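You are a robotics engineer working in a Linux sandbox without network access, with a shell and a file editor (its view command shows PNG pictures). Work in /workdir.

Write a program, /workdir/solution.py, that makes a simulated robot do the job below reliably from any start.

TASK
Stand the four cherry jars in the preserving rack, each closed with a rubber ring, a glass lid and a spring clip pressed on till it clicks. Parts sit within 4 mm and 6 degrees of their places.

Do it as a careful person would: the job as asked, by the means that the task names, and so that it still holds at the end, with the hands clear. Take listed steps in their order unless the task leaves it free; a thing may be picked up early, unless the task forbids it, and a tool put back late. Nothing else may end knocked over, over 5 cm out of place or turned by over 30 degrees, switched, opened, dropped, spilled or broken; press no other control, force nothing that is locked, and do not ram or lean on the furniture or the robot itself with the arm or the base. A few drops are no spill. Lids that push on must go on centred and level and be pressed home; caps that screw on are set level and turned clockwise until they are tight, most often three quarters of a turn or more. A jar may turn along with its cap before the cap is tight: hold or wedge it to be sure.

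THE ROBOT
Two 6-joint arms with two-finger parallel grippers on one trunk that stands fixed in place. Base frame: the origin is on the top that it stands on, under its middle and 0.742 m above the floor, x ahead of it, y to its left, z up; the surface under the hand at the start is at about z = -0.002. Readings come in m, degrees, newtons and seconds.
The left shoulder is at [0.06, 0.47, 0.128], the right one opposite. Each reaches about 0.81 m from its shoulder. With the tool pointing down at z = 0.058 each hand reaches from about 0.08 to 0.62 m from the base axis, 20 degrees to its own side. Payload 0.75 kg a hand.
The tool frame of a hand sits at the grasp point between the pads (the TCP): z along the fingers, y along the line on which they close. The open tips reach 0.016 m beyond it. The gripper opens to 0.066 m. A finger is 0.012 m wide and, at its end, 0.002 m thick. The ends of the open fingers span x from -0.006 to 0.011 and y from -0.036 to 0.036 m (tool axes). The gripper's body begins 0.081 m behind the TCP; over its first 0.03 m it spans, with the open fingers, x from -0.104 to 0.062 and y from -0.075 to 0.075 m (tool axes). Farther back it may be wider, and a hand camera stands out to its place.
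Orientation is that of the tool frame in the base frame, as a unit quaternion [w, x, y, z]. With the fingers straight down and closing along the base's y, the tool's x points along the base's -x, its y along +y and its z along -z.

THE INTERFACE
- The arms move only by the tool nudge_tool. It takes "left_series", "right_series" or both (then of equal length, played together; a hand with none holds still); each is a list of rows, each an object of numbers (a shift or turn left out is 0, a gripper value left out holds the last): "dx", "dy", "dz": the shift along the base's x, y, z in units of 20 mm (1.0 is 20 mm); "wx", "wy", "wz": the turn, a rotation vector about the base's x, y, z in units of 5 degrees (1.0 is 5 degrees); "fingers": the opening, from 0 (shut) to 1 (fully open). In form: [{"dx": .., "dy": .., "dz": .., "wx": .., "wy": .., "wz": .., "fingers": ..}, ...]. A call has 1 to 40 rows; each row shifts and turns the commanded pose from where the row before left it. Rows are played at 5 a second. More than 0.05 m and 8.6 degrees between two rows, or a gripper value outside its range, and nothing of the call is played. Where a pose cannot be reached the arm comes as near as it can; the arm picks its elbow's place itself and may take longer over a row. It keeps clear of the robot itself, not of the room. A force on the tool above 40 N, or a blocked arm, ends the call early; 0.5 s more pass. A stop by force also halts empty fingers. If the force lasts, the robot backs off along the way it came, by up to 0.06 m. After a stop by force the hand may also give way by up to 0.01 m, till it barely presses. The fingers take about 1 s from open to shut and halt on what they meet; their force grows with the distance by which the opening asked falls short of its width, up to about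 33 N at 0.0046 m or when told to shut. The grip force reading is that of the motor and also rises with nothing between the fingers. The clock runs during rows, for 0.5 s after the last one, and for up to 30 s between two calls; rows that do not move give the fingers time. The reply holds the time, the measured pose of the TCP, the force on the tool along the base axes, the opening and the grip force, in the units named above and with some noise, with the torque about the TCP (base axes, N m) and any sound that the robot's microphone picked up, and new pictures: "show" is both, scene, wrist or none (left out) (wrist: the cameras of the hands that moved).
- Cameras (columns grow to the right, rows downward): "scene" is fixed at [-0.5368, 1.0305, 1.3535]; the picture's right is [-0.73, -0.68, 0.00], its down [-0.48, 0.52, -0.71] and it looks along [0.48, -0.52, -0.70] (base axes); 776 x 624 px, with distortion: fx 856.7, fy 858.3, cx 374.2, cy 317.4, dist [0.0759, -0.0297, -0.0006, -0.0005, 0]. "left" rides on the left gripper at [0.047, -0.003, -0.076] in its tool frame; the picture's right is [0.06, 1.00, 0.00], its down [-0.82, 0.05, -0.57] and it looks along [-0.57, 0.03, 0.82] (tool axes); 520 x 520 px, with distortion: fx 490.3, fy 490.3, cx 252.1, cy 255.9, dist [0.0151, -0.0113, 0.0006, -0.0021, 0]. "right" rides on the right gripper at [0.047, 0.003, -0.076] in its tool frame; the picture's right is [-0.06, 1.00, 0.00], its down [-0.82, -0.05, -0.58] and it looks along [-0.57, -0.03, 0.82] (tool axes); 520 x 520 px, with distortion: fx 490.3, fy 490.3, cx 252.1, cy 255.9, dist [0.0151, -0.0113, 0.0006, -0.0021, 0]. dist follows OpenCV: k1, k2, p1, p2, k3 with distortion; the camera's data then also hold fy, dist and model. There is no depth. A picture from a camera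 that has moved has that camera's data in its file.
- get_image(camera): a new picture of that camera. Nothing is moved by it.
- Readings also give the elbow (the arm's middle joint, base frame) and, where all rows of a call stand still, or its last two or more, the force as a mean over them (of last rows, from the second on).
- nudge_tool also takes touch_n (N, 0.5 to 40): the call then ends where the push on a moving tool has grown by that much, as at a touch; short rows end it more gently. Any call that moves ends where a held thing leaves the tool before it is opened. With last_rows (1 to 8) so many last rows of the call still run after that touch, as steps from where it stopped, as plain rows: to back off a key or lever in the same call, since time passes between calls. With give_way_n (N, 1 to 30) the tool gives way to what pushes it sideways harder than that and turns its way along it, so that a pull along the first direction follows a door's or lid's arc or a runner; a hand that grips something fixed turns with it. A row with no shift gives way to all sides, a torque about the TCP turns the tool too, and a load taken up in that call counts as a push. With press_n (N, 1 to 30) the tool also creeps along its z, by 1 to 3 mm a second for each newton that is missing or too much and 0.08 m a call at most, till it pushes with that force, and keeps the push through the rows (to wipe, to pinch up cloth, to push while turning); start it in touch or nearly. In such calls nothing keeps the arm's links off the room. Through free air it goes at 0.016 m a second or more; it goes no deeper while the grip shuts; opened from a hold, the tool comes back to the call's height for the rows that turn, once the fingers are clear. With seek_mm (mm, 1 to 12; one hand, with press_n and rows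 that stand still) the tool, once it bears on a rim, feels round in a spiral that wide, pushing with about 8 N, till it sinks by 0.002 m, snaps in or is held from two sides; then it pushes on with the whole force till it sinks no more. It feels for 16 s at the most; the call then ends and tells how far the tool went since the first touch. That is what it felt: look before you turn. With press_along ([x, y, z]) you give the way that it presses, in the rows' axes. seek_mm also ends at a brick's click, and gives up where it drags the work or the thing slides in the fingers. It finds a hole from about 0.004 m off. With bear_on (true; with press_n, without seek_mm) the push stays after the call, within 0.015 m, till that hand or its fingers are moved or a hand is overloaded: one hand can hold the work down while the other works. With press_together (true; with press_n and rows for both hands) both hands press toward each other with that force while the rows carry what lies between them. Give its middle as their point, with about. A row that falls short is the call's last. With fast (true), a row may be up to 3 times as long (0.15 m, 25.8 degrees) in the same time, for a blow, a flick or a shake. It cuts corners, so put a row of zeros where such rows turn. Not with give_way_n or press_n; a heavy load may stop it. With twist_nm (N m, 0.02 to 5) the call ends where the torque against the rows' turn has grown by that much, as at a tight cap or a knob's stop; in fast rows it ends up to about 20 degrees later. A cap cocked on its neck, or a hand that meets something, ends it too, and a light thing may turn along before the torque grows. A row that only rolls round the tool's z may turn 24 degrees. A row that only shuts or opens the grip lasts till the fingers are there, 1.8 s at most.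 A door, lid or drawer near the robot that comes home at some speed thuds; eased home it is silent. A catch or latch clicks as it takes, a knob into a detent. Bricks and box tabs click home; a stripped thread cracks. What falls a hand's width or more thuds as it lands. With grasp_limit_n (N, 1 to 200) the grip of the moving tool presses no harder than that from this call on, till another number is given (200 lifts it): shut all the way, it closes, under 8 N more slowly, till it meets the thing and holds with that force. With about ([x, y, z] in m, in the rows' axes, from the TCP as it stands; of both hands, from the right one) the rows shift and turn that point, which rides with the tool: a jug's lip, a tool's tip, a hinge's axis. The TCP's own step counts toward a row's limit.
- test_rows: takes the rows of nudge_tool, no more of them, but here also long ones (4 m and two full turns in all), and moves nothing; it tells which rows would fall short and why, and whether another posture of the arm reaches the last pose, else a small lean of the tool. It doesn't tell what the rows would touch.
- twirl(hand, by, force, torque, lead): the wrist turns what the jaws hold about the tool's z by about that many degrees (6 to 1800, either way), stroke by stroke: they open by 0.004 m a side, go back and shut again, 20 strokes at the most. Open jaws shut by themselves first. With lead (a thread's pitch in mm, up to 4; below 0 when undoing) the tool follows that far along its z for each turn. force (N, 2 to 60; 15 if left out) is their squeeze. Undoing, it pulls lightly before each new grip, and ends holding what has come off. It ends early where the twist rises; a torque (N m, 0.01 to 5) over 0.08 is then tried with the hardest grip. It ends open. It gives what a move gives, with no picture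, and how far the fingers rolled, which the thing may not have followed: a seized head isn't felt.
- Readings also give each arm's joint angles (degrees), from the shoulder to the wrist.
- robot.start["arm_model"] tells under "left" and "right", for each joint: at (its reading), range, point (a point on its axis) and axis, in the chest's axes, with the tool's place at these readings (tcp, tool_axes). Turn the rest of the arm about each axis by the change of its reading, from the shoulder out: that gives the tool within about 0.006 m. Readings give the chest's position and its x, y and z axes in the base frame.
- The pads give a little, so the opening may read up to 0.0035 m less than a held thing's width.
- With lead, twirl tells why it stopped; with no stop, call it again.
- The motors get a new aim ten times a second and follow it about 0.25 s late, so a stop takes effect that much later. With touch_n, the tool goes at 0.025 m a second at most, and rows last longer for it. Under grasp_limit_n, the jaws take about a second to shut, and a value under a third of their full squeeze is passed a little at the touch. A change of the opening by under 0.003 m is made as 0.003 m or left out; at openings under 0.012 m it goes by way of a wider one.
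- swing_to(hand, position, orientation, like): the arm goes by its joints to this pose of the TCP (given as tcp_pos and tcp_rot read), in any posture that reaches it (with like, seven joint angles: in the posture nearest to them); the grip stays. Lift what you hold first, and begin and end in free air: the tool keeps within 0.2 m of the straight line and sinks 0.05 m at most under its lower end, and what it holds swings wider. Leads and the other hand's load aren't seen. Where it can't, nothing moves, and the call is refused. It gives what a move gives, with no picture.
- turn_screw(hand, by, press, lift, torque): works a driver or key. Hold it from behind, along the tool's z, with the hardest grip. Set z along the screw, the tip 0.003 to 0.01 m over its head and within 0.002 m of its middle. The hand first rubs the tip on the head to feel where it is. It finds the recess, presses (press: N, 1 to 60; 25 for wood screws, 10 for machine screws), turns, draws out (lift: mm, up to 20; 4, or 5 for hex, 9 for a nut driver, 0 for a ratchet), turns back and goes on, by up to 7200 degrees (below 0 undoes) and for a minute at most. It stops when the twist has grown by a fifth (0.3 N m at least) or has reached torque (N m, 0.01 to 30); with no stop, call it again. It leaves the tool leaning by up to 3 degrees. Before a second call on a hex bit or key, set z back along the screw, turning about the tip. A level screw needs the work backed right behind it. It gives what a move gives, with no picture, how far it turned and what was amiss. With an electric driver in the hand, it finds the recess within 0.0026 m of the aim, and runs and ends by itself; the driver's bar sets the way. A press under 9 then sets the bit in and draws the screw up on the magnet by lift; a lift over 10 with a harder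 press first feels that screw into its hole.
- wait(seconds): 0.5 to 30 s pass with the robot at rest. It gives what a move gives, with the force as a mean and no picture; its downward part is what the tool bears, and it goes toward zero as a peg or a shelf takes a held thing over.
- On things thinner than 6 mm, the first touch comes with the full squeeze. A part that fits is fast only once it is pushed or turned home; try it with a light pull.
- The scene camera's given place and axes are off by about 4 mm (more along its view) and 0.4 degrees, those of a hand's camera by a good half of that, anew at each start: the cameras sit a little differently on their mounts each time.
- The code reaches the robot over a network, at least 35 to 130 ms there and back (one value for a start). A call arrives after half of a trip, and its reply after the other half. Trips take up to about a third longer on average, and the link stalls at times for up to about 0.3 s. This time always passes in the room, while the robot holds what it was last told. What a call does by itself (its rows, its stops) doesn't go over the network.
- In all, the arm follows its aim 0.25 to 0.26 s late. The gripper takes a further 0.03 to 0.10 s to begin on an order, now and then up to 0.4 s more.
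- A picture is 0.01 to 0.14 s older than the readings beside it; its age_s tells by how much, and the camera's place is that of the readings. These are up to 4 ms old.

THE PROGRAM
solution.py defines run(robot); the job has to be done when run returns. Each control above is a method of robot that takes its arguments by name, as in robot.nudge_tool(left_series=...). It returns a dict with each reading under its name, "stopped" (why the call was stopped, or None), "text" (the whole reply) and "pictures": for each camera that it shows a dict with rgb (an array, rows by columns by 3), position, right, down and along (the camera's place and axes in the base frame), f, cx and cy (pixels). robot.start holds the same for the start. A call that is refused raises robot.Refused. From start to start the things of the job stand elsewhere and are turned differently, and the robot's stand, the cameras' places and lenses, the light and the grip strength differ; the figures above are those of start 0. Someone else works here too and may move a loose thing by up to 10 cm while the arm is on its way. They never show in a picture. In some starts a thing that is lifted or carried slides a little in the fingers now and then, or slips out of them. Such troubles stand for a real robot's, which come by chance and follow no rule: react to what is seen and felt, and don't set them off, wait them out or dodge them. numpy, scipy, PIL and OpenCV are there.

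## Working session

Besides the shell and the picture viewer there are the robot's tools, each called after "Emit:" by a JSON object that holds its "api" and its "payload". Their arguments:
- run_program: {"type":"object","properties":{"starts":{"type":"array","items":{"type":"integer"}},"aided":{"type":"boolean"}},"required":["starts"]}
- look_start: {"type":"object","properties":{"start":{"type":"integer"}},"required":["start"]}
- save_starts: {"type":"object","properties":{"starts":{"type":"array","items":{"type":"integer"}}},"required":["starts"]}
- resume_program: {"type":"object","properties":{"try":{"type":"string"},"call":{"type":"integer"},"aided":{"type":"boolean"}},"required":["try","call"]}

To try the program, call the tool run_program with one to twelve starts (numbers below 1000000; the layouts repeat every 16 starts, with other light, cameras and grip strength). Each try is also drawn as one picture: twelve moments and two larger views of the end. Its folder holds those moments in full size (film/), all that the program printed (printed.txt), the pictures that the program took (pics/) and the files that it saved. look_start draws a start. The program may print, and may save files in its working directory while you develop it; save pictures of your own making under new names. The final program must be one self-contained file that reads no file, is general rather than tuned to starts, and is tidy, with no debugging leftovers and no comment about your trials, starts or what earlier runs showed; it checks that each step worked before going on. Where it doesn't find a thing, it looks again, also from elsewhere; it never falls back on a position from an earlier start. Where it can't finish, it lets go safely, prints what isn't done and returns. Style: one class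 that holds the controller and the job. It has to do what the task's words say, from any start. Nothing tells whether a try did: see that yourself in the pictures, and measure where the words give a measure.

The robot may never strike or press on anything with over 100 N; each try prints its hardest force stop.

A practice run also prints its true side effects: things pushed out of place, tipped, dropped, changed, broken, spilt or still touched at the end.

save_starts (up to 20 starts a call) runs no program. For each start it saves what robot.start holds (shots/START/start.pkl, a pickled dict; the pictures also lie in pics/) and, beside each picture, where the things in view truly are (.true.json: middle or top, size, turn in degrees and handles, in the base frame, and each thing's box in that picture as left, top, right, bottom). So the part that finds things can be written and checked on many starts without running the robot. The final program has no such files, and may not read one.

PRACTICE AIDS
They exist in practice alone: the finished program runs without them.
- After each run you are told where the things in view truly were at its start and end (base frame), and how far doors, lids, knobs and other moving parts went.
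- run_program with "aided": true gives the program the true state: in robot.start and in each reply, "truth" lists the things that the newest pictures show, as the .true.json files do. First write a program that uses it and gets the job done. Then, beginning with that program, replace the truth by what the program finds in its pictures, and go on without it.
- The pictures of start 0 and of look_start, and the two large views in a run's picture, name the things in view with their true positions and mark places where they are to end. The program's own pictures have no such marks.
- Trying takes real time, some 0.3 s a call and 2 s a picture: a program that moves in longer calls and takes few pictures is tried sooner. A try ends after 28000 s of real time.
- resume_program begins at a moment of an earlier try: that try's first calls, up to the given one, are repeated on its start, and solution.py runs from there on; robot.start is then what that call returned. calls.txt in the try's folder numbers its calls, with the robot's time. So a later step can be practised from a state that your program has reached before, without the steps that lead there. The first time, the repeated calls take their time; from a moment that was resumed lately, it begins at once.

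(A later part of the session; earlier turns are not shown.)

```bash
cd /workdir && cat src/m_ctl.py | head -520
```

```text
class Preserver:
    """Controls both arms and does the job. A step that goes wrong raises RuntimeError."""

    def __init__(self, robot):
        self.robot = robot
        self.state = dict(robot.start)
        chest = np.array(self.state["chest position"])
        self.arms = {hand: make_arm(self.state["arm_model"][hand], chest) for hand in HANDS}
        for hand, arm in self.arms.items():
            arm.command, arm.synced = self.read_tool(hand), False
            arm.sense, arm.trim, arm.load = np.zeros(6), np.zeros(6), 0.0
            arm.part, arm.parked = None, False
        self.rack = pose((0.35, 0.0, 0.004))
        self.card = pose((0.47, 0.0, -0.004))
        self.wood = np.zeros(GROUND.shape[:2])
        self.parts, self.stands, self.mirages = [], [], []
        self.stacks = [Record(collar=pose((x, y, 0)), parts=[], clicked=False, failures=0)
                       for x, y in product((COLLAR_OFFSET, -COLLAR_OFFSET), repeat=2)]
        self.surveys, self.astray, self.inspector, self.heard = 0, True, None, False

    # ------------------------------------------------------------ readings

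    def read_tool(self, hand):
        w, x, y, z = self.state[hand + "_tcp_rot"]
        return pose(self.state[hand + "_tcp_pos"], Rotation.from_quat([x, y, z, w]).as_matrix())

    def joints(self, hand):
        return joints_for(self.arms[hand], self.read_tool(hand))

    def tool(self, hand):
        return true_tool(self.arms[hand], self.joints(hand))

    def gap(self, hand):
        return self.state[hand + "_finger_gap"]

    def look(self, hand):
        view = make_view(self.robot.get_image(camera=hand)["pictures"][hand])
        view.reported, view.joints = view.pose, self.joints(hand)
        view.pose = true_camera(self.arms[hand], view.joints, view.pose)
        view.hand, view.tool, view.gap = hand, self.tool(hand), self.gap(hand)
        find_edges(view)
        if not self.arms[hand].part:
            votes = wood_votes(view, GROUND + self.rack[2, 3] * UP)
            self.wood += 0.4 * (votes - abs(votes) * self.wood)
        return view

    # ------------------------------------------------------------ what is in the way

    def table(self):
        return self.rack[2, 3] - BOARD

    def level(self, points):
        """The height of the table or the board under these points."""
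        return self.table() + BOARD * (sample(self.wood, (points - GROUND[0, 0])[..., :2] / GROUND_STEP) > 0)

    def posts(self, *spared):
        """All that stands on the table as upright cylinders, but for the parts at the spared poses."""
        table, (x, y) = self.table(), self.rack[:2, 3]
        posts = [(0, 0, 0.06, 1), (x, y, 0.095, table + 0.024), (x, y, 0.012, table + 0.114)]
        posts += [(*arm.shoulder[:2], 0.07, 0.17) for arm in self.arms.values()]
        standing = [part for part in self.parts if all(part is not arm.part for arm in self.arms.values())
                    and all(apart(part.pose, frame) > 0.02 for frame in spared)]
        return np.array(posts + [post for part in standing + self.stands for post in posts_for(part)])

    def room(self, tool, gap, posts, carried=()):
        """The distance that the gripper and the points that it carries keep from everything."""
        body = apply(tool, np.vstack([GRIPPER, *carried]))
        points = np.vstack([body, apply(tool, finger_points(gap))])
        return min(clearance(points, posts, self.card), body[:, 2].min() - self.table() - BOARD)

    def strain(self, hand, tools, gap, posts):
        """A cost for how near these tool poses come to joint ends and to things; infinite if too near."""
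        play = min(joint_room(self.arms[hand], tool) for tool in tools)
        if play < 2 or SIDE[hand] * (tools[0] - self.rack)[1, 3] < -0.14:
            return np.inf
        room = min(self.room(tool, gap, posts) for tool in tools)
        return np.inf if room < 0.002 else (max(12 - play, 0) / 5) ** 2 + (max(0.018 - room, 0) / 0.006) ** 2

    def spots(self, near):
        """Free, even places on which to set a part down."""
        points = GROUND.copy()
        points[..., 2] = self.level(GROUND)
        margin = ndimage.distance_transform_edt(self.wood > 0) + ndimage.distance_transform_edt(self.wood < 0)
        between_arms = (abs(GROUND[..., :2] - (0.22, 0)) < (0.12, 0.3)).all(2)
        on_board = (self.wood > 0) & (abs(GROUND[..., :2] - (0.35, 0)) < (0.2, 0.5)).all(2)
        points = points[(margin * GROUND_STEP > 0.045) & (between_arms | on_board)][::7]
        posts, spots = self.posts(near), []
        for point in sorted(points, key=lambda point: apart(pose(point), near)):
            if all(length(point - spot) > 0.085 for spot in spots) and clearance(
                    point[None] - UP, posts, self.card) > 0.05 < clearance(point[None], posts, self.card):
                spots.append(point)
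        return spots[:8]

    # ------------------------------------------------------------ motion

    def send(self, hand, commands):
        """Plays commanded poses as rows."""
        arm, rows = self.arms[hand], []
        for command in commands:
            shift, turn = (command - arm.command)[:3, 3], turn_between(arm.command, command)
            count = int(max(length(shift) / 0.045, length(turn) / 8.3)) + 1
            steps = np.r_[shift / 0.02, turn / 5] / count
            rows += [dict(zip(("dx", "dy", "dz", "wx", "wy", "wz"), steps.tolist()))] * count
            arm.command, arm.parked = command, False
        for first in range(0, len(rows), 40):
            self.play(hand, rows[first:first + 40])

    def play(self, hand, rows, **options):
        self.state = self.robot.nudge_tool(**{hand + "_series": rows}, **options)
        self.heard |= "snap" in self.state["text"] or "click" in self.state["text"]
        if self.state["stopped"] or "out of reach" in self.state["text"]:
            self.arms[hand].command, self.arms[hand].synced = self.read_tool(hand), False
            raise RuntimeError(self.state["stopped"] or "a pose was out of reach")

    def follow(self, hand, path):
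        """Moves through joint readings, leading each joint by its sag and friction."""
        arm, last, commands = self.arms[hand], self.joints(hand), []
        for joints in path:
            sense = np.clip(arm.sense + (joints - last) / 0.03, -1, 1)
            if not commands and np.abs(sense - arm.sense)[1:3].max() > 1:
                commands.append(lead_pose(arm, last + arm.trim, sense, arm.load))
            commands.append(lead_pose(arm, joints + arm.trim, sense, arm.load))
            arm.sense, last = sense, joints
        self.send(hand, commands)

    def line(self, hand, goal, step=0.008):
        self.follow(hand, straight_path(self.arms[hand], self.tool(hand), goal, step))

    def settle(self, hand, goal, tolerance=0.001):
        """Trims the command until the tool rests at `goal`."""
        arm = self.arms[hand]
        for _ in range(4):
            if length((self.tool(hand) - goal)[:3, 3] * (1, 1, 0.5)) < tolerance:
                break
            arm.trim += 0.5 * np.clip(nearest_joints(arm, goal) - self.joints(hand), -1, 1)
            self.line(hand, goal)

    def sync(self, hand):
        """Commands the present pose outright, so that the command is known exactly again."""
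        arm, joints = self.arms[hand], nearest_joints(self.arms[hand], self.tool(hand))
        command = lead_pose(arm, joints, arm.sense, arm.load)
        x, y, z, w = Rotation.from_matrix(command[:3, :3]).as_quat().tolist()
        like = np.insert(joints * [-SIDE[hand], 1, 1, -SIDE[hand], 1, -SIDE[hand]], 2, 0)
        self.state = self.robot.swing_to(hand=hand, position=command[:3, 3].tolist(),
                                         orientation=[w, x, y, z], like=like.tolist())
        arm.command, arm.synced = command, True

    def travel(self, hand, goal):
        """Goes up, across by the joints and down, no higher than it takes to stay clear."""
        arm = self.arms[hand]
        if not arm.synced:
            self.sync(hand)
        arm.trim = np.zeros(6)
        ends, posts, ways = (self.tool(hand), goal), self.posts(), []
        carried = [apply(arm.held, arm.part.kind.hull)] if arm.part else []
        for level in min(ends[0][2, 3], goal[2, 3]) + np.arange(0, 0.3, 0.015):
            first, last = (raised(end, max(level - end[2, 3], 0)) for end in ends)
            across = joint_path(nearest_joints(arm, first), nearest_joints(arm, last))
            room = min(self.room(true_tool(arm, joints), self.gap(hand), posts, carried) for joints in across)
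            ways.append((room - 0.01 * level, straight_path(arm, ends[0], first) + across[::3] + 2 * across[-1:]
                         + straight_path(arm, last, goal, 0.02)))
            if room > 0.018:
                break
        self.follow(hand, max(ways, key=itemgetter(0))[1] + [nearest_joints(arm, goal)])

    def fingers(self, hand, gap, force=200):
        self.play(hand, [{"fingers": float(np.clip(gap / OPEN, 0, 1))}, {"dx": 0.0}], grasp_limit_n=force)

    def park(self, hand):
        """Draws an arm back to its own side, from where its camera overlooks the rack."""
        arm = self.arms[hand]
        if not arm.parked:
            towards = pose(self.rack[:3, 3], (0, 0, bearing(arm, self.rack[:3, 3])))
            self.travel(hand, towards @ downward((-0.3, 0, 0.28)))
            arm.parked = True

    # ------------------------------------------------------------ calibration on the rack

    def fit_errors(self, sightings):
        """Finds the arms' errors and the rack's pose that make all sightings agree."""
        def misfit(values):
            self.rack = pose(values[:3] / 1000, (0, 0, values[3]))
            for hand, errors in zip(HANDS, values[4:].reshape(2, -1)):
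                self.arms[hand].errors = errors * ERROR_SPREAD
            terms = [values[4:]]
            for view, seen in sightings:
                rack = true_camera(self.arms[view.hand], view.joints, view.reported) @ seen
                terms += [turn_between(self.rack, rack) / 0.05, (rack - self.rack)[:3, 3] / 0.0002]
            return np.concatenate(terms)

        yaw = turn_between(np.eye(4), self.rack)[2]
        start = np.r_[self.rack[:3, 3] * 1000, yaw, np.zeros(2 * len(ERROR_SPREAD))]
        return misfit(descend(misfit, descend(misfit, start, 1, np.inf), 3, trusted=len(start) - 4))

    def sight_rack(self, hand, sightings):
        view = self.look(hand)
        for shift in ((0, 0, 0), (0, 0.12, 0), (0, -0.12, 0), (0.12, 0, 0), (-0.12, 0, 0)):
            found = find_rack(view, self.rack[:3, 3] + shift)
            if found and (found.sure or not sightings):
                self.rack = found.pose
            if found and found.sure:
                sightings.append((view, inverse(view.pose) @ found.pose))
                break

    def calibrate(self):
        """Learns both arms' errors, and where rack and card stand, from the rack's pattern of holes."""
        for hand in sorted(HANDS, key=lambda hand: SIDE[hand] * self.tool(hand)[1, 3]):
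            self.park(hand)
        for aside in (0, 12, -12):
            sightings = []
            for hand in HANDS:
                for distance, yaw, lean, roll in CALIBRATION_VIEWS:
                    middle, side = self.rack[:3, 3], SIDE[hand]
                    heading = bearing(self.arms[hand], middle) + side * (yaw + aside)
                    self.travel(hand, viewpoint(middle, distance, heading, lean, side * roll))
                    self.sight_rack(hand, sightings)
                self.park(hand)
            self.sight_rack(HANDS[0], sightings)
            views = [view for view, _ in sightings]
            if all(sum(view.hand == hand for view in views) >= 6 for hand in HANDS):
                if (abs(self.fit_errors(sightings)) > 15).sum() == 0:
                    behind = [self.rack[:3, 3] + (x, y, -BOARD) for x in (0.14, 0.22) for y in (-0.08, 0, 0.08)]
                    self.card = candidates(CARD, views, behind)[0][1]
                    return
        raise RuntimeError("the rack could not be measured")

    # ------------------------------------------------------------ finding things

    def loose(self, kind):
        seated = [id(part) for stack in self.stacks for part in stack.parts]
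        return [part for part in self.parts if part.kind is kind and id(part) not in seated]

    def survey(self):
        """Looks over both sides of the table, each time from other places, and lists the loose parts."""
        aside, lean = ((0, -10), (10, 0), (-10, -5))[self.surveys % 3]
        self.surveys, views = self.surveys + 1, []
        for hand in sorted(HANDS, key=lambda hand: self.arms[hand].parked):
            self.free_hand(hand)
            for radius, turn in SURVEY_VIEWS:
                waist = pose((*self.arms[hand].shoulder[:2], 0), (0, 0, SIDE[hand] * (turn + aside)))
                self.travel(hand, waist @ downward((radius, 0, 0.25), 0, lean))
                views.append(self.look(hand))
            self.park(hand)
            views.append(self.look(hand))
        self.track_rack(in_sight(views, self.rack))
        places = box_points((20, 580), (-600, 600), (0, 0), step=80) + (self.table() + BOARD / 2) * UP
        self.parts = [part for stack in self.stacks for part in stack.parts]
        for kind in KINDS:
            missing = len(self.stacks) - sum(part.kind is kind for part in self.parts)
            found = find_parts(kind, views, places, len(self.stacks), self.is_vacant) if missing else []
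            found = [(score / (1 + sum(apart(frame, mirage) < 0.02 for mirage in self.mirages)), frame)
                     for score, frame in found if score > kind.least / 2]
            self.note("survey", kind.name, *["%.2f@%.0f,%.0f/%.0f" % (score, *frame[:2, 3] * 1000, angle(frame[:3, 2], UP)) for score, frame in found[:missing + 2]])
            for _, frame in sorted(found, key=itemgetter(0), reverse=True)[:missing]:
                self.parts.append(Record(kind=kind, pose=frame, rank=apart(frame, self.rack)))
        self.stands += [Record(kind=STAND, pose=pose(ring.pose[:3, 3])) for ring in self.loose(RING)
                        if ring.pose[2, 3] > self.table() + STAND.height and self.surveys == 1]
        self.astray = False

    def is_vacant(self, frame):
        """Whether a part could be here: not on the card, the robot or another part."""
        posts = np.array([(0, 0, 0.05, 1)] + [(*part.pose[:2, 3], 0.015, 1) for part in self.parts])
        return clearance(frame[None, :3, 3], posts, self.card) > 0.005

    def free_hand(self, hand):
        """Makes way for an empty hand, and opens it so that its camera sees."""
        self.park(OTHER[hand])
        if self.gap(hand) < OPEN - 0.003:
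            self.fingers(hand, OPEN)

    def close_views(self, hand, target, distance):
        """Two pictures of a place, from its left and from its right."""
        self.free_hand(hand)
        arm, posts, options = self.arms[hand], self.posts(), []
        for farther, yaw, lean in product((0, 0.04, 0.09), range(-75, 76, 25), (-15, 0, 15)):
            pair = [viewpoint(target, distance + farther, bearing(arm, target) + yaw, lean, roll) for roll in (21, -21)]
            cost = 25 * farther + (yaw / 50) ** 2 + (lean / 15) ** 2 + 0.5 * CHANCE.random()
            options.append((min(self.strain(hand, pair, OPEN, posts), 100 - 100 * farther) + cost, pair))
        views = []
        for tool in sorted(min(options, key=itemgetter(0))[1], key=lambda tool: apart(tool, self.tool(hand))):
            self.travel(hand, tool)
            views.append(self.look(hand))
        return views

    def locate(self, hand, part):
        """Measures a loose part from close by."""
        kind, views = part.kind, self.close_views(hand, part.pose[:3, 3], 0.2)
        place = np.r_[part.pose[:2, 3], self.table() + BOARD / 2]
        found = []
        for frame in [part.pose] + [frame for _, frame in find_parts(kind, views, [place], 1, np.any)[:1]]:
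            frame, share = refine(kind.outline, views, frame, (6, 6, 6, 14, 14, 14))
            found.append((share * likeness(kind, views, frame)[0], frame))
        score, frame = max(found, key=itemgetter(0))
        self.note("locate", kind.name, score=score, frame=frame)
        if score < kind.least:
            self.mirages.append(part.pose)
            self.astray = True
            raise RuntimeError(f"a {kind.name} is not where it was seen")
        part.pose = frame

    def track_rack(self, views):
        """Follows the rack with all that sits in it, and tells how far it has moved."""
        pieces = [(stack.parts[-1].kind.outline, inverse(self.rack) @ stack.parts[-1].pose) if stack.parts
                  else (COLLAR, stack.collar) for stack in self.stacks]
        outline = joined_shape(pieces + [(PLATE, pose())])
        whole = Record(outline=joined_shape([(outline, pose(turn=self.rack[:3, :3]))]), tint=FREE,
                       tinted=np.zeros((1, 3)), longest=9, rests=[(0, 0, 80)], step=8)
        places = self.rack[:3, 3] + box_points((-80, 80), (-80, 80), (0, 0), step=80)
        starts = [frame @ pose(turn=self.rack[:3, :3]) for _, frame in candidates(whole, views, places)[:3]]
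        fits = [fit_outline(outline, views, start, (9, 9, 0.01, 0.01, 0.01, 9)) for start in [self.rack] + starts]
        frame, share = max(fits, key=itemgetter(1))
        if share < 1.2 * fits[0][1]:
            frame, share = fits[0]
        shift = apart(frame, self.rack) + np.radians(length(turn_between(self.rack, frame))) * 0.06
        self.note("rack", share=share, step=difference(self.rack, frame))
        if share < 0.2:
            return 0.0
        for stack in self.stacks:
            for part in stack.parts:
                part.pose = frame @ inverse(self.rack) @ part.pose
        self.rack = frame
        return shift

    def seat(self, stack):
        """Where the next part of a stack belongs; clips lie across the rack as the card shows."""
        below = stack.parts[-1].pose if stack.parts else self.rack @ stack.collar
        height = self.rack[2, 3] + KINDS[len(stack.parts)].seat / 1000
        return pose((*below[:2, 3], height), self.rack[:3, :3]) @ turned(z=90)

    def inspect(self, hand):
        """Measures the top part of each stack; one that does not sit right counts as loose again."""
        doubtful = [stack for stack in self.stacks if stack.parts]
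        for distance in (0.25, 0.22):
            views = self.close_views(hand, apply(self.rack, 0.055 * UP), distance)
            self.track_rack(views)
            doubtful = [stack for stack in doubtful if not self.sits_right(stack, views)]
            if not doubtful:
                break
        self.inspector = hand
        for stack in doubtful:
            stack.parts.pop().rank, stack.clicked = -9, False
        if doubtful:
            raise RuntimeError("a part does not sit in its place")

    def sits_right(self, stack, views):
        part = stack.parts.pop()
        kind, seat = part.kind, self.seat(stack)
        stack.parts.append(part)
        part.pose, share = refine(kind.outline, views, seat, (4, 4, 3, 4, 4, 8), 12)
        score = share * likeness(kind, views, part.pose)[0]
        beside, above, turn = misplacement(kind, part.pose, seat)
        self.note("sits", kind.name, share=share, score=score, off=(beside, above, turn), frame=part.pose)
        return score > kind.least / 3 and beside < 3.5 and abs(above) < 3 and turn < 5

    # ------------------------------------------------------------ planning a move

    def best_turn(self, hand, kind, grip, frame, posts):
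        """Of the poses that are the same for a part, the one easiest for a grip, and its cost."""
        options, best = [], (np.inf, frame)
        for turn in kind.turns:
            tool = frame @ turn @ grip.pose
            if tool[2, 2] < -0.3 and abs(tool[2, 1]) < 0.45:
                options.append((grip.cost + (tool[2, 1] / 0.12) ** 2 + 5 * (1 + tool[2, 2]), frame @ turn, tool))
        for cost, way, tool in sorted(options, key=itemgetter(0)):
            if cost < best[0]:
                cost += self.strain(hand, [tool, tool @ BACK, raised(tool, 0.03)], grip.opening, posts)
            if cost < best[0]:
                tips = apply(tool, finger_points(grip.opening))
                cost += min(max((self.level(tips) - tips[:, 2]).max(), 0) / 0.001, 5)
                best = min(best, (cost, way), key=itemgetter(0))
        return best

    def plan(self, part, seat, chance):
        """The hand, grip and pick pose of the next move, and the pose on a spot that it leads to,
        or None if it leads straight to the seat."""
        kind, ways, posts = part.kind, list(product(HANDS, part.kind.grips)), self.posts(part.pose, seat)

        def costs(frames):
            table = np.array([[self.best_turn(hand, kind, grip, frame, posts)[0] for hand, grip in ways]
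                              for frame in frames]).reshape(-1, len(ways))
            return table + chance * CHANCE.random(table.shape)

        goals = [None]
        picks, places = costs([part.pose]), costs([seat]) + [0 if grip.seats else np.inf for _, grip in ways]
        if (picks + places).min() > DETOUR + chance:
            goals += [pose(spot) @ stance for spot in self.spots(part.pose) for stance in stances(kind.rests, 30)]
            places = np.vstack([places, costs(goals[1:])])
        ahead = np.r_[0, np.full(len(goals) - 1, np.inf)][:, None]
        for _ in range(3):
            ahead[1:, 0] = DETOUR + (places[1:] + (places + ahead).min(0)).min(1)
        totals = picks + places + ahead
        if not np.isfinite(totals.min()):
            raise RuntimeError(f"a {kind.name} cannot be reached")
        goal, way = np.unravel_index(totals.argmin(), totals.shape)
        hand, grip = ways[way]
        self.note("plan", kind.name, hand, way % len(kind.grips), cost=(picks[0, way], places[goal, way], ahead[goal, 0]), goals=len(goals), frame=seat if goal == 0 else goals[goal])
        return hand, grip, self.best_turn(hand, kind, grip, part.pose, posts)[1], goals[goal]

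    # ------------------------------------------------------------ handling

    def creep(self, hand, goal, tolerance=0.001):
        """Goes slowly to a pose nearby, and tells how far above it the tool came to rest."""
        self.line(hand, goal, 0.005)
        self.settle(hand, goal, tolerance)
        return (self.tool(hand) - goal)[2, 3]

    def holds(self, hand):
        return abs(self.gap(hand) - self.arms[hand].grip.width) < 0.004

    def take(self, hand, part, grip):
        arm, kind = self.arms[hand], part.kind
        self.free_hand(hand)
        self.travel(hand, part.pose @ grip.pose @ BACK)
        frame, share = fit_outline(kind.outline, [self.look(hand)], part.pose, (2, 2, 0.2, 0.2, 0.2, 1), reaches=(4, 3, 2, 2, 2))
        self.note("pre", share=share, step=difference(part.pose, frame))
        if share < 0.08 or apart(frame, part.pose) > 0.004:
            raise RuntimeError(f"the {kind.name} has been moved")
        part.pose, goal = frame, frame @ grip.pose
        if grip.opening < OPEN:
            self.fingers(hand, grip.opening)
        self.creep(hand, goal @ pose((0, 0, -0.016)), 0.0015)
        if self.creep(hand, goal) > 0.004:
            raise RuntimeError(f"the fingers do not get round the {kind.name}")
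        self.fingers(hand, 0, grip.force)
        arm.grip, arm.origin = grip, self.tool(hand)
        if not self.holds(hand):
            raise RuntimeError(f"the {kind.name} is not between the fingers")
        meant = inverse(grip.pose)
        arm.held = moved(meant, difference(meant, inverse(arm.origin) @ part.pose) * (1, 0, 1, 0, 1, 0))
        arm.part, arm.load = part, 1.3 * (kind is JAR)
        self.line(hand, raised(arm.origin, 0.028), 0.005)

    def check_hold(self, hand):
        """Measures how the part lies in the fingers, in which it may have slid."""
        arm, view = self.arms[hand], self.look(hand)
        view.pose = inverse(view.tool) @ view.pose
        held, share = refine(arm.part.kind.outline, [view], arm.held, (5, 0.5, 5, 1, 12, 1), 12)
        before = fit_outline(arm.part.kind.outline, [view], arm.held, (1, 0.5, 0.5, 0.3, 0.3, 0.3))
        self.note("held", share=share, step=difference(arm.held, held), before=before[1], step0=difference(arm.held, before[0]))
        if not self.holds(hand):
            raise RuntimeError(f"the {arm.part.kind.name} has slipped out")
        if share > 0.15:
            arm.held = held if share > 1.25 * before[1] else before[0]

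    def let_go(self, hand):
        arm = self.arms[hand]
        arm.part.pose = self.tool(hand) @ arm.held
        self.fingers(hand, arm.grip.opening)
        arm.part, arm.load = None, 0.0
        self.line(hand, self.tool(hand) @ BACK)

    def bring(self, hand, target, hover):
        """Carries the held part to over a target, and gives the target as it suits the grip."""
        arm = self.arms[hand]
        cost, target = self.best_turn(hand, arm.part.kind, arm.grip, target, self.posts(target))
        if not np.isfinite(cost):
            raise RuntimeError(f"the place for the {arm.part.kind.name} cannot be reached")
        self.travel(hand, raised(target, hover + 0.008) @ inverse(arm.held))
        self.check_hold(hand)
        return target

    def set_down(self, hand, target):
        self.creep(hand, self.bring(hand, target, 0.012) @ inverse(self.arms[hand].held))
        self.let_go(hand)

    def put_on(self, hand, stack):
        """Lowers the held part into its seat, and tries again a little aside where it catches."""
        arm, kind = self.arms[hand], self.arms[hand].part.kind
        for attempt in range(4):
            target = self.bring(hand, self.seat(stack), kind.hover / 1000)
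            rack = self.rack
            if self.watch_rack(hand):
                continue
            tips = apply(inverse(arm.held), finger_points(arm.grip.width))[:, 2].min()
            aside = CHANCE.normal(0, 0.0006 * attempt, 2)
            goal = pose((*aside, max(kind.ledge / 1000 - tips, 0))) @ target @ inverse(arm.held)
            self.creep(hand, raised(goal, kind.hover / 1000 - 0.003))
            if self.creep(hand, goal, 0.0012) < 0.003:
                stack.parts.append(arm.part)
                return self.let_go(hand)
            self.line(hand, raised(goal, kind.hover / 1000 + 0.008))
        raise RuntimeError(f"the {kind.name} does not go into its place")

    def watch_rack(self, hand):
        """Whether the other hand's camera shows that the rack has been moved."""
        known, poses = self.rack, [part.pose for part in self.parts]
        if self.track_rack([self.look(OTHER[hand])]) > 0.005:
            return True
        self.rack = known
        for part, frame in zip(self.parts, poses):
            part.pose = frame
        return False

    def press(self, stack):
        """Pushes on the clip's middle with shut fingertips, harder and harder until it clicks."""
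        top = apply(stack.parts[-1].pose, 0.0114 * UP)
        posts, options = self.posts(pose(top)), []
        for hand, yaw, lean in product(HANDS, range(0, 360, 15), (0, 10, 20, 30)):
            tool = downward(top, yaw, lean) @ pose(-PAD - (0.004 * (lean > 0), 0, 0))
            cost = self.strain(hand, [tool, raised(tool, 0.03)], 0, posts) + (lean / 12) ** 2
            options.append((cost + 2 * self.arms[hand].parked, hand, tool))
        _, hand, goal = min(options, key=itemgetter(0))
        self.park(OTHER[hand])
        self.fingers(hand, 0)
        self.travel(hand, raised(goal, 0.025))
        self.creep(hand, raised(goal, 0.008))
        self.line(hand, goal, 0.003)
        for push in range(8, 41, 4):
            self.arms[hand].load = -push
            self.line(hand, goal)
            self.note("push", push, self.heard, step=difference(goal, self.tool(hand)), force=self.state[hand + "_contact_force"])
            if self.heard and push >= 16:
                break
        self.arms[hand].load, stack.clicked = 0.0, self.heard
        self.line(hand, goal)
        self.line(hand, raised(goal, 0.06))
        self.inspect(hand)
        if not stack.clicked:
            stack.parts.pop().rank = -9
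            raise RuntimeError("a clip does not click")
```

```bash
cd /workdir && sed -n 520,620p src/m_ctl.py && cat src/f_parts.py src/e_room.py src/z_run.py exp/dbg.py exp/j1.py exp/k1.py
```

```text
            raise RuntimeError("a clip does not click")

    def recover(self):
        """Puts back what is still held, and draws the hands clear."""
        for hand, arm in self.arms.items():
            if arm.parked:
                continue
            arm.load, arm.trim = max(arm.load, 0), np.zeros(6)
            if arm.part and self.holds(hand):
                self.line(hand, raised(self.tool(hand), 0.02))
                self.travel(hand, raised(arm.origin, 0.03))
                self.creep(hand, arm.origin, 0.002)
                self.let_go(hand)
            else:
                self.astray |= arm.part is not None
                arm.part, arm.load = None, 0.0
                self.fingers(hand, self.gap(hand) + 0.016)
                self.line(hand, self.tool(hand) @ BACK)

    # ------------------------------------------------------------ the job

    def nearer_hand(self, frame):
        return min(HANDS, key=lambda hand: apart(frame, pose(self.arms[hand].shoulder)))

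    def advance(self, stack):
        """Makes one move toward the next part of a stack."""
        if len(stack.parts) == len(KINDS):
            return self.press(stack)
        kind = KINDS[len(stack.parts)]
        if self.astray or not self.loose(kind):
            self.survey()
        if not self.loose(kind):
            raise RuntimeError(f"no {kind.name} is to be seen")
        part = min(self.loose(kind), key=lambda part: part.rank)
        part.rank = max(part.rank, -0.5) + 1
        hand = self.nearer_hand(part.pose)
        if self.inspector != hand:
            self.inspect(hand)
        self.locate(hand, part)
        hand, grip, part.pose, spot = self.plan(part, self.seat(stack), stack.failures)
        self.take(hand, part, grip)
        if spot is None:
            self.heard, self.inspector = False, None
            self.put_on(hand, stack)
            self.inspect(hand)
            stack.failures = 0
        else:
            self.set_down(hand, spot)
            part.rank = -1

    def next_stack(self):
        """Of the stacks that lag behind, the one farthest from where its next part lies."""
        def order(stack):
            level = len(stack.parts) % len(KINDS)
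            sources = [part.pose for part in self.loose(KINDS[level])]
            shoulders = [pose(self.arms[self.nearer_hand(source)].shoulder) for source in sources]
            return len(stack.parts) < len(KINDS), level, -sum(apart(self.rack @ stack.collar, at) for at in shoulders)

        return min((stack for stack in self.stacks if not stack.clicked and stack.failures < 8), key=order, default=None)

    def attempt(self, step, *arguments):
        """Runs a step, and tells whether it went well."""
        try:
            step(*arguments)
        except (RuntimeError, self.robot.Refused) as trouble:
            print(f"{self.state['time']:.0f} s: {trouble}")
            self.note("TROUBLE", trouble)
            return False
        return True

    def work(self):
        if any(self.attempt(self.calibrate) for _ in range(2)):
            self.attempt(self.survey)
            for _ in range(90):
                stack = self.next_stack()
                if stack is None:
                    break
                if not self.attempt(self.advance, stack):
                    stack.failures += 1
                    any(self.attempt(self.recover) for _ in range(3))
        for hand in HANDS:
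            self.attempt(self.park, hand)
        for number, stack in enumerate(self.stacks, 1):
            lacking = [kind.name for kind in KINDS[len(stack.parts):]] + ["the click"]
            print(f"Jar {number}: " + ("closed" if stack.clicked else "NOT DONE, it lacks " + ", ".join(lacking)))


# ---------------------------------------------------------------- the parts (measures in mm)

def circle(radius, height, count=12):
    return np.array([apply(turned(z=360 * k / count), (radius, 0, height)) for k in range(count)]) / 1000


def stances(rests, step):
    """Poses on a level top; a rest is the middle's height, the roll and the span of distinct yaws."""
    return [pose((0, 0, height / 1000), (0, 0, yaw)) @ turned(x=roll)
            for height, roll, span in rests for yaw in np.arange(0, max(span, 1), step) - span / 2]


def grips(point, depth, leans, width, force, opening=66, yaw=0, cost=0.0, seats=True):
    """Holds on a part that is `width` wide at `point`, which lies `depth` behind the fingertips."""
    return [Record(pose=downward(np.array(point) / 1000, yaw, lean) @ pose(depth / 1000 * UP - PAD),
                   width=width / 1000, opening=opening / 1000, force=force, cost=cost, seats=seats)
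            for lean in leans]


ANY_WAY_ROUND = [turned(z=yaw) for yaw in range(0, 360, 15)]
JAR = Record(
    name="jar", tint=RED, tinted=np.vstack([circle(12, -15, 6), circle(12, 0, 6)]), longest=0.085, least=0.05,
    outline=round_shape(36.5, [(29, 64, 1, 1), (29, 58, 1, -1), (26.4, 52, 0, 0), (26.4, 58, 1, -1),
                               (25.4, 4.4, 1, -1), (24.5, 0, 0, -1), (18.5, 73, 0, 1)], [(25.4, 6, 26.4, 50)]),
    hull=np.vstack([circle(26, -36.5), circle(26, -5), circle(29, 27), circle(20, 36.5)]),
    posts=[(0, 0, -16, 29), (0, 0, 16, 30)], rests=[(36.5, 0, 0), (27, 86, 360)], step=12, turns=ANY_WAY_ROUND,
    grips=grips((0, 0, 24.5), 10, range(-60, 91, 10), 56, 200),
    seat=36.5, hover=22, ledge=-20)
RING = Record(
    name="ring", tint=ORANGE, tinted=circle(25.3, 1.2), longest=0.085, least=0.25,
    outline=round_shape(1.2, [(28.5, 2.4, 1, 1), (22, 2.4, -1, 1), (28.5, 0, 1, -1), (22, 0, -1, -1)]),
    hull=np.vstack([circle(28.5, -1.2), circle(28.5, 1.2)]),
    posts=[(0, 0, 0, 29)], rests=[(1.2, 0, 0)], step=12, turns=ANY_WAY_ROUND,
    grips=(grips((0, 0, 0), 5, range(0, 41, 8), 56.5, 15)
           + grips((0, 0, 0), 1.5, (0,), 56.5, 15, cost=2)),
    seat=65.2, hover=14, ledge=-1.2)
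LID = Record(
    name="lid", tint=GREEN, tinted=circle(14, 5), longest=0.085, least=0.2,
    outline=round_shape(6, [(29, 10.8, 1, 1), (28, 12, 1, 1), (29, 0, 1, -1), (22.3, 1, -1, -1),
                            (22.3, 6.6, -1, -1)], [(29, 1, 29, 10)]),
    hull=np.vstack([circle(29, -6), circle(29, 6)]),
    posts=[(0, 0, 0, 29)], rests=[(6, 0, 0)], step=12, turns=ANY_WAY_ROUND,
    grips=grips((0, 0, 1.5), 5, range(-16, 41, 8), 57, 15),
    seat=72.4, hover=13, ledge=-6)
CLIP = Record(
    name="clip", tint=FREE, tinted=np.zeros((1, 3)), longest=0.085, least=0.15,
    outline=strip_shape([(7, 10.7), (17.4, 13.3), (28.1, 13.3), (30.8, 9.8), (30.7, -8.7), (33.2, -13.6)], 14.2, 1.4),
    hull=box_points((-33, 33), (-7, 7), (-14, 14), step=28),
    posts=[(x, 0, 2, 17) for x in (-22, 0, 22)], rests=[(14, 0, 180), (7, 90, 360), (14, 180, 180)], step=12,
    turns=[turned(), turned(z=180)],
    grips=(grips((0, 0, 10.7), 4.5, range(-40, 41, 10), 13, 20, opening=30)
           + grips((31, 0, -3), 5, (160, 180, 200), 13, 20, opening=30, seats=False)
           + [grip for leg in (30.7, -30.7) for grip in
              grips((leg, -4, -2), 4, (54, 58, 75, 90), 1, 20, opening=22, yaw=90, seats=False)
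              + grips((leg, -4, 2), 4, (-126, -122, -90), 1, 20, opening=22, yaw=-90, seats=False)]),
    seat=69.9, hover=28, ledge=9)
KINDS = (JAR, RING, LID, CLIP)
STAND = Record(hull=RING.hull, posts=[(0, 0, 0, 21), (20, 0, 0, 16), (-20, 0, 0, 16)], height=0.02)
CARD = Record(outline=card_outline, tint=FREE, tinted=np.zeros((1, 3)), longest=9, rests=[(0, 0, 36)], step=1.5)
PLATE = round_shape(0, [(97, 0, 1, 1), (97, 0, 1, 1), (10.3, 104.5, 1, 1), (11, 95, 1, -1)])
COLLAR = round_shape(0, [(30.4, 16, 1, 1), (28.6, 16, -1, 1), (27, 0, -1, -1), (30, 0, 1, -1)])


def posts_for(part):
    top = apply(part.pose, part.kind.hull)[:, 2].max()
    return [(*apply(part.pose, post[:3])[:2], post[3], top) for post in np.array(part.kind.posts) / 1000]


def find_parts(kind, views, places, most, is_vacant):
    """Scores and poses of up to `most` and a few more parts of a kind near these places, best first."""
    tried, found, kept = [], [], []
    if kind is RING:
        places = [place + height * UP for place in places for height in (0, STAND.height)]
    for _, frame in candidates(kind, views, places):
        if len(tried) < 12 * most and sum(apart(frame, other) < 0.04 for other in tried) < 4 and is_vacant(frame):
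            tried.append(frame)
    for frame in tried:
        seeing = in_sight(views, frame)
        if seeing:
            frame, share = fit_outline(kind.outline, seeing, frame, (15, 15, 6, 8, 8, 15))
            found.append((share * likeness(kind, seeing, frame)[0], frame))
    for score, frame in sorted(found, key=itemgetter(0), reverse=True):
        if all(apart(frame, other) > 0.035 for _, other in kept):
            kept.append((score, frame))
    return kept


def misplacement(kind, frame, seat):
    """How far a part is beside and above its seat (mm), and how far it is turned from it (degrees)."""
    turn = min(length(turn_between(seat @ way, frame)) for way in kind.turns) if kind is CLIP else 0
    return apart(frame, seat) * 1000, (frame - seat)[2, 3] * 1000, max(turn, angle(frame[:3, 2], UP))


# ---------------------------------------------------------------- the controller and the job

GROUND_STEP = 0.004
GROUND = level_grid((0.3, 0, 0), 0.7, GROUND_STEP)
CALIBRATION_VIEWS = ((0.36, 0, 0, 0), (0.30, 40, 0, 0), (0.34, 75, 0, 20), (0.30, 40, -15, 25), (0.22, 0, 0, 0),
                     (0.42, 0, 20, 0), (0.34, 0, 5, -30), (0.30, -45, -10, -25), (0.36, -70, -5, -10),
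                     (0.34, -20, 10, 25))
SURVEY_VIEWS = [(0.36, turn) for turn in (-82, -58, -34, -10, 14)] + [(0.15, turn) for turn in (20, -15, -50, -85)]
DETOUR = 12


# ---------------------------------------------------------------- room round the gripper

PAD = np.array([0.0038, 0.0, 0.016])
CAMERA_AT = np.array([0.047, 0.0, -0.076])
OPEN = 0.066
BOARD = 0.008
BACK = pose((0, 0, -0.04))
GRIPPER = np.vstack([box_points((-30, 30), (-75, 75), (-105, -81), step=24),
                     box_points((41, 63), (-11, 11), (-94, -72), step=22),
                     box_points((-116, -50), (-23, 23), (-138, -92), step=23),
                     box_points((-38, 22), (-30, 30), (-230, -120), step=30)])


def finger_points(gap):
    depth = np.arange(0, 0.09, 0.011)[:, None]
    inner = [PAD + (x, gap / 2, 0) + depth * (slope, 0, -1) for x, slope in ((-0.005, -0.22), (0.005, 0.21))]
    points = np.vstack(inner + [PAD + (0, gap / 2 + 0.002, 0) + depth * (slope, 0.31, -1) for slope in (-0.2, 0.1)])
    return np.vstack([points, points * (1, -1, 1)])


def clearance(points, posts, card):
    """The least distance from points to upright cylinders (x, y, radius, top) and to the card."""
    aside = length(points[:, None, :2] - posts[:, :2]) - posts[:, 2]
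    behind, across, height = apply(inverse(card), points).T
    from_card = np.max([0.5 * height - 0.87 * behind, abs(across) - 0.215, height - 0.265], axis=0)
    return min(np.maximum(aside, points[:, 2:] - posts[:, 3]).min(), from_card.min())


def viewpoint(target, distance, yaw, lean=0.0, roll=0.0):
    """A tool pose whose camera has `target` a little above the middle of its picture."""
    tool = downward((0, 0, 0), yaw, lean) @ turned(x=roll)
    return pose(target - apply(tool, CAMERA_AT + distance * unit([-0.45, 0, 0.89]))) @ tool


def raised(frame, height):
    return pose(height * UP) @ frame


def nearest_joints(arm, tool):
    """Joint readings that come near a pose while keeping off joint ends and straight limbs."""
    low, high = (arm.limits + (3, -3)).T
    low[[2, 4]] = arm.crank + 14, 12
    return np.clip(readings_for(arm, tool), low, high)


def bearing(arm, point):
    return np.degrees(np.arctan2(*(point - arm.shoulder)[1::-1]))


def straight_path(arm, start, goal, step=0.03):
    count = int(max(length((goal - start)[:3, 3]) / step, length(turn_between(start, goal)) / 7)) + 1
    return [nearest_joints(arm, blend(start, goal, (k + 1) / count)) for k in range(count)]


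def joint_path(first, last):
    """Joint readings from first to last, three to a row."""
    return list(np.linspace(first, last, 3 * int(max(abs(last - first) / (4, 4, 6, 8, 8, 8)) + 1) + 1))


def run(robot):
    Preserver(robot).work()
import os, sys, time, pickle, threading, traceback
np.set_printoptions(precision=4, suppress=True, linewidth=160)
def watchdog(sec):
    def die():
        print('WATCHDOG',flush=True); os._exit(1)
    t=threading.Timer(sec,die); t.daemon=True; t.start()
def ps(T): return '(%.1f %.1f %.1f'%tuple(T[:3,3]*1000)+' t%.1f'%angle(T[:3,2],UP)+' y%.0f)'%np.degrees(np.arctan2(T[1,0],T[0,0]))
def fmt(v):
    if isinstance(v,(int,bool,str)): return str(v)
    v=np.asarray(v,float)
    return ps(v) if v.ndim==2 else '%.2f'%v if v.ndim==0 else '['+' '.join(('%.1f'%a).replace('-0.0','0').replace('0.0','0') if abs(a)<0.05 else '%.1f'%a for a in v)+']'
class Counted:
    def __init__(s,r): s.r=r; s.n=0; s.start=r.start; s.Refused=r.Refused; s.truth=[]
    def __getattr__(s,k):
        def f(**a):
            s.n+=1; o=getattr(s.r,k)(**a)
            if k=='get_image': s.truth=o.get('truth') or []
            return o
        return f
class Dbg(Preserver):
    def __init__(s,robot): s.metas=[]; super().__init__(Counted(robot))
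    def log(s,*a):
        with open('log.txt','a') as f: print('%4.0f'%s.state['time'],'c%d v%d'%(s.robot.n,len(s.metas)),*a,file=f)
    def true(s,name,T):
        c=[t for t in s.robot.truth if t['name'].endswith(name)]
        if not c: return ''
        t=min(c,key=lambda t:length(T[:3,3]-t['centre']))
        return 'TRUE d%s t%d y%d'%(fmt((T[:3,3]-t['centre'])*1000),t['tilt'],t['yaw'])
    def note(s,*a,**k): s.log(*a,*['%s=%s'%(n,fmt(v)) for n,v in k.items()],s.true(a[1],k['frame']) if a[0] in('locate','sits') else '')
    def look(s,hand):
        v=super().look(hand); arm=s.arms[hand]
        d={k:getattr(v,k) for k in ('lens','pose','reported','joints','hand','tool','gap')}
        s.metas.append(Record(tag=sys._getframe(1).f_code.co_name+'/'+sys._getframe(2).f_code.co_name,rack=s.rack,card=s.card,truth=s.robot.truth,call=s.robot.n,
            held=(arm.part.kind.name,arm.held) if arm.part else None,parts=[(p.kind.name,p.pose) for p in s.parts],stacks=[[p.pose for p in k.parts] for k in s.stacks],**d))
        if len(s.metas)%10==0: s.dump()
        return v
    def dump(s): pickle.dump(s.metas,open('views.pkl','wb'))
    def play(s,hand,rows,**o):
        try: super().play(hand,rows,**o)
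        finally:
            extra=[l for l in s.state['text'].split('\n') if not l.startswith(('left_','right_','chest','time','left joints allow','right joints allow'))]
            if extra: s.log('  TEXT',hand,sys._getframe(3).f_code.co_name,sys._getframe(4).f_code.co_name,ps(s.tool(hand)),extra)
    def creep(s,hand,goal,*a):
        n=s.robot.n; r=super().creep(hand,goal,*a); s.log('  creep',sys._getframe(1).f_code.co_name,s.robot.n-n,fmt(difference(goal,s.tool(hand))[:3]),'F',fmt(s.state[hand+'_contact_force'])); return r
    def fingers(s,hand,gap,*a):
        T=s.tool(hand); super().fingers(hand,gap,*a); n=sys._getframe(1).f_code.co_name
        if n=='let_go' or gap==0: s.log('  fingers',n,'%.1f'%(s.gap(hand)*1000),s.state[hand+'_finger_force'],fmt(difference(T,s.tool(hand))[:3]))
    def fit_errors(s,sightings):
        r=super().fit_errors(sightings); s.log('cal',len(sightings),fmt(r[34:].reshape(-1,6).std(0)),fmt(abs(r).max()),ps(s.rack))
        pickle.dump(({h:Record(**{k:getattr(a,k) for k in('shoulder','links','crank','limits','errors')}) for h,a in s.arms.items()},s.rack),open('cal.pkl','wb')); return r
    def attempt(s,step,*a):
        if s.state['time']>LIMIT and step.__name__!='park': return False
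        return super().attempt(step,*a)
LIMIT=1500
def run(robot):
    watchdog(2400); s=Dbg(robot)
    try: s.work()
    except Exception: traceback.print_exc(file=sys.stdout)
    s.dump(); print('cpu',round(time.process_time()))
LIMIT=1e9
def run(robot):
    watchdog(600); s=resumed(robot); h='right'
    for part,(depth,force,gap) in zip(sorted(s.loose(RING),key=lambda p:p.rank),((6,1,56),(6,1,54),(6,1,51),(6,3,55))):
        s.locate(h,part); c=part.pose[:3,3]
        g=pose(c)@grips((0,0,0),depth,(0,),56.5,force)[0].pose
        s.travel(h,g@BACK); s.creep(h,g); s.fingers(h,gap/1000,force)
        try:
            for k in (0,3,6,10,10,40,40,10):
                s.line(h,raised(g,0.001*k)) if k else 0
                v=s.look(h); T,sh=refine(RING.outline,[v],v.tool@inverse(g)@pose(c),(4,4,4,10,10,1),6)
                s.log(gap,force,k,fmt(difference(g,s.tool(h))[:3]),s.gap(h),s.state[h+'_finger_force'],fmt(difference(inverse(g)@pose(c),inverse(v.tool)@T)),s.true('ring',v.tool@inverse(g)@pose(c)))
            s.creep(h,g)
        except RuntimeError as e: pass
        s.fingers(h,OPEN); s.line(h,g@BACK)
    s.dump()
```

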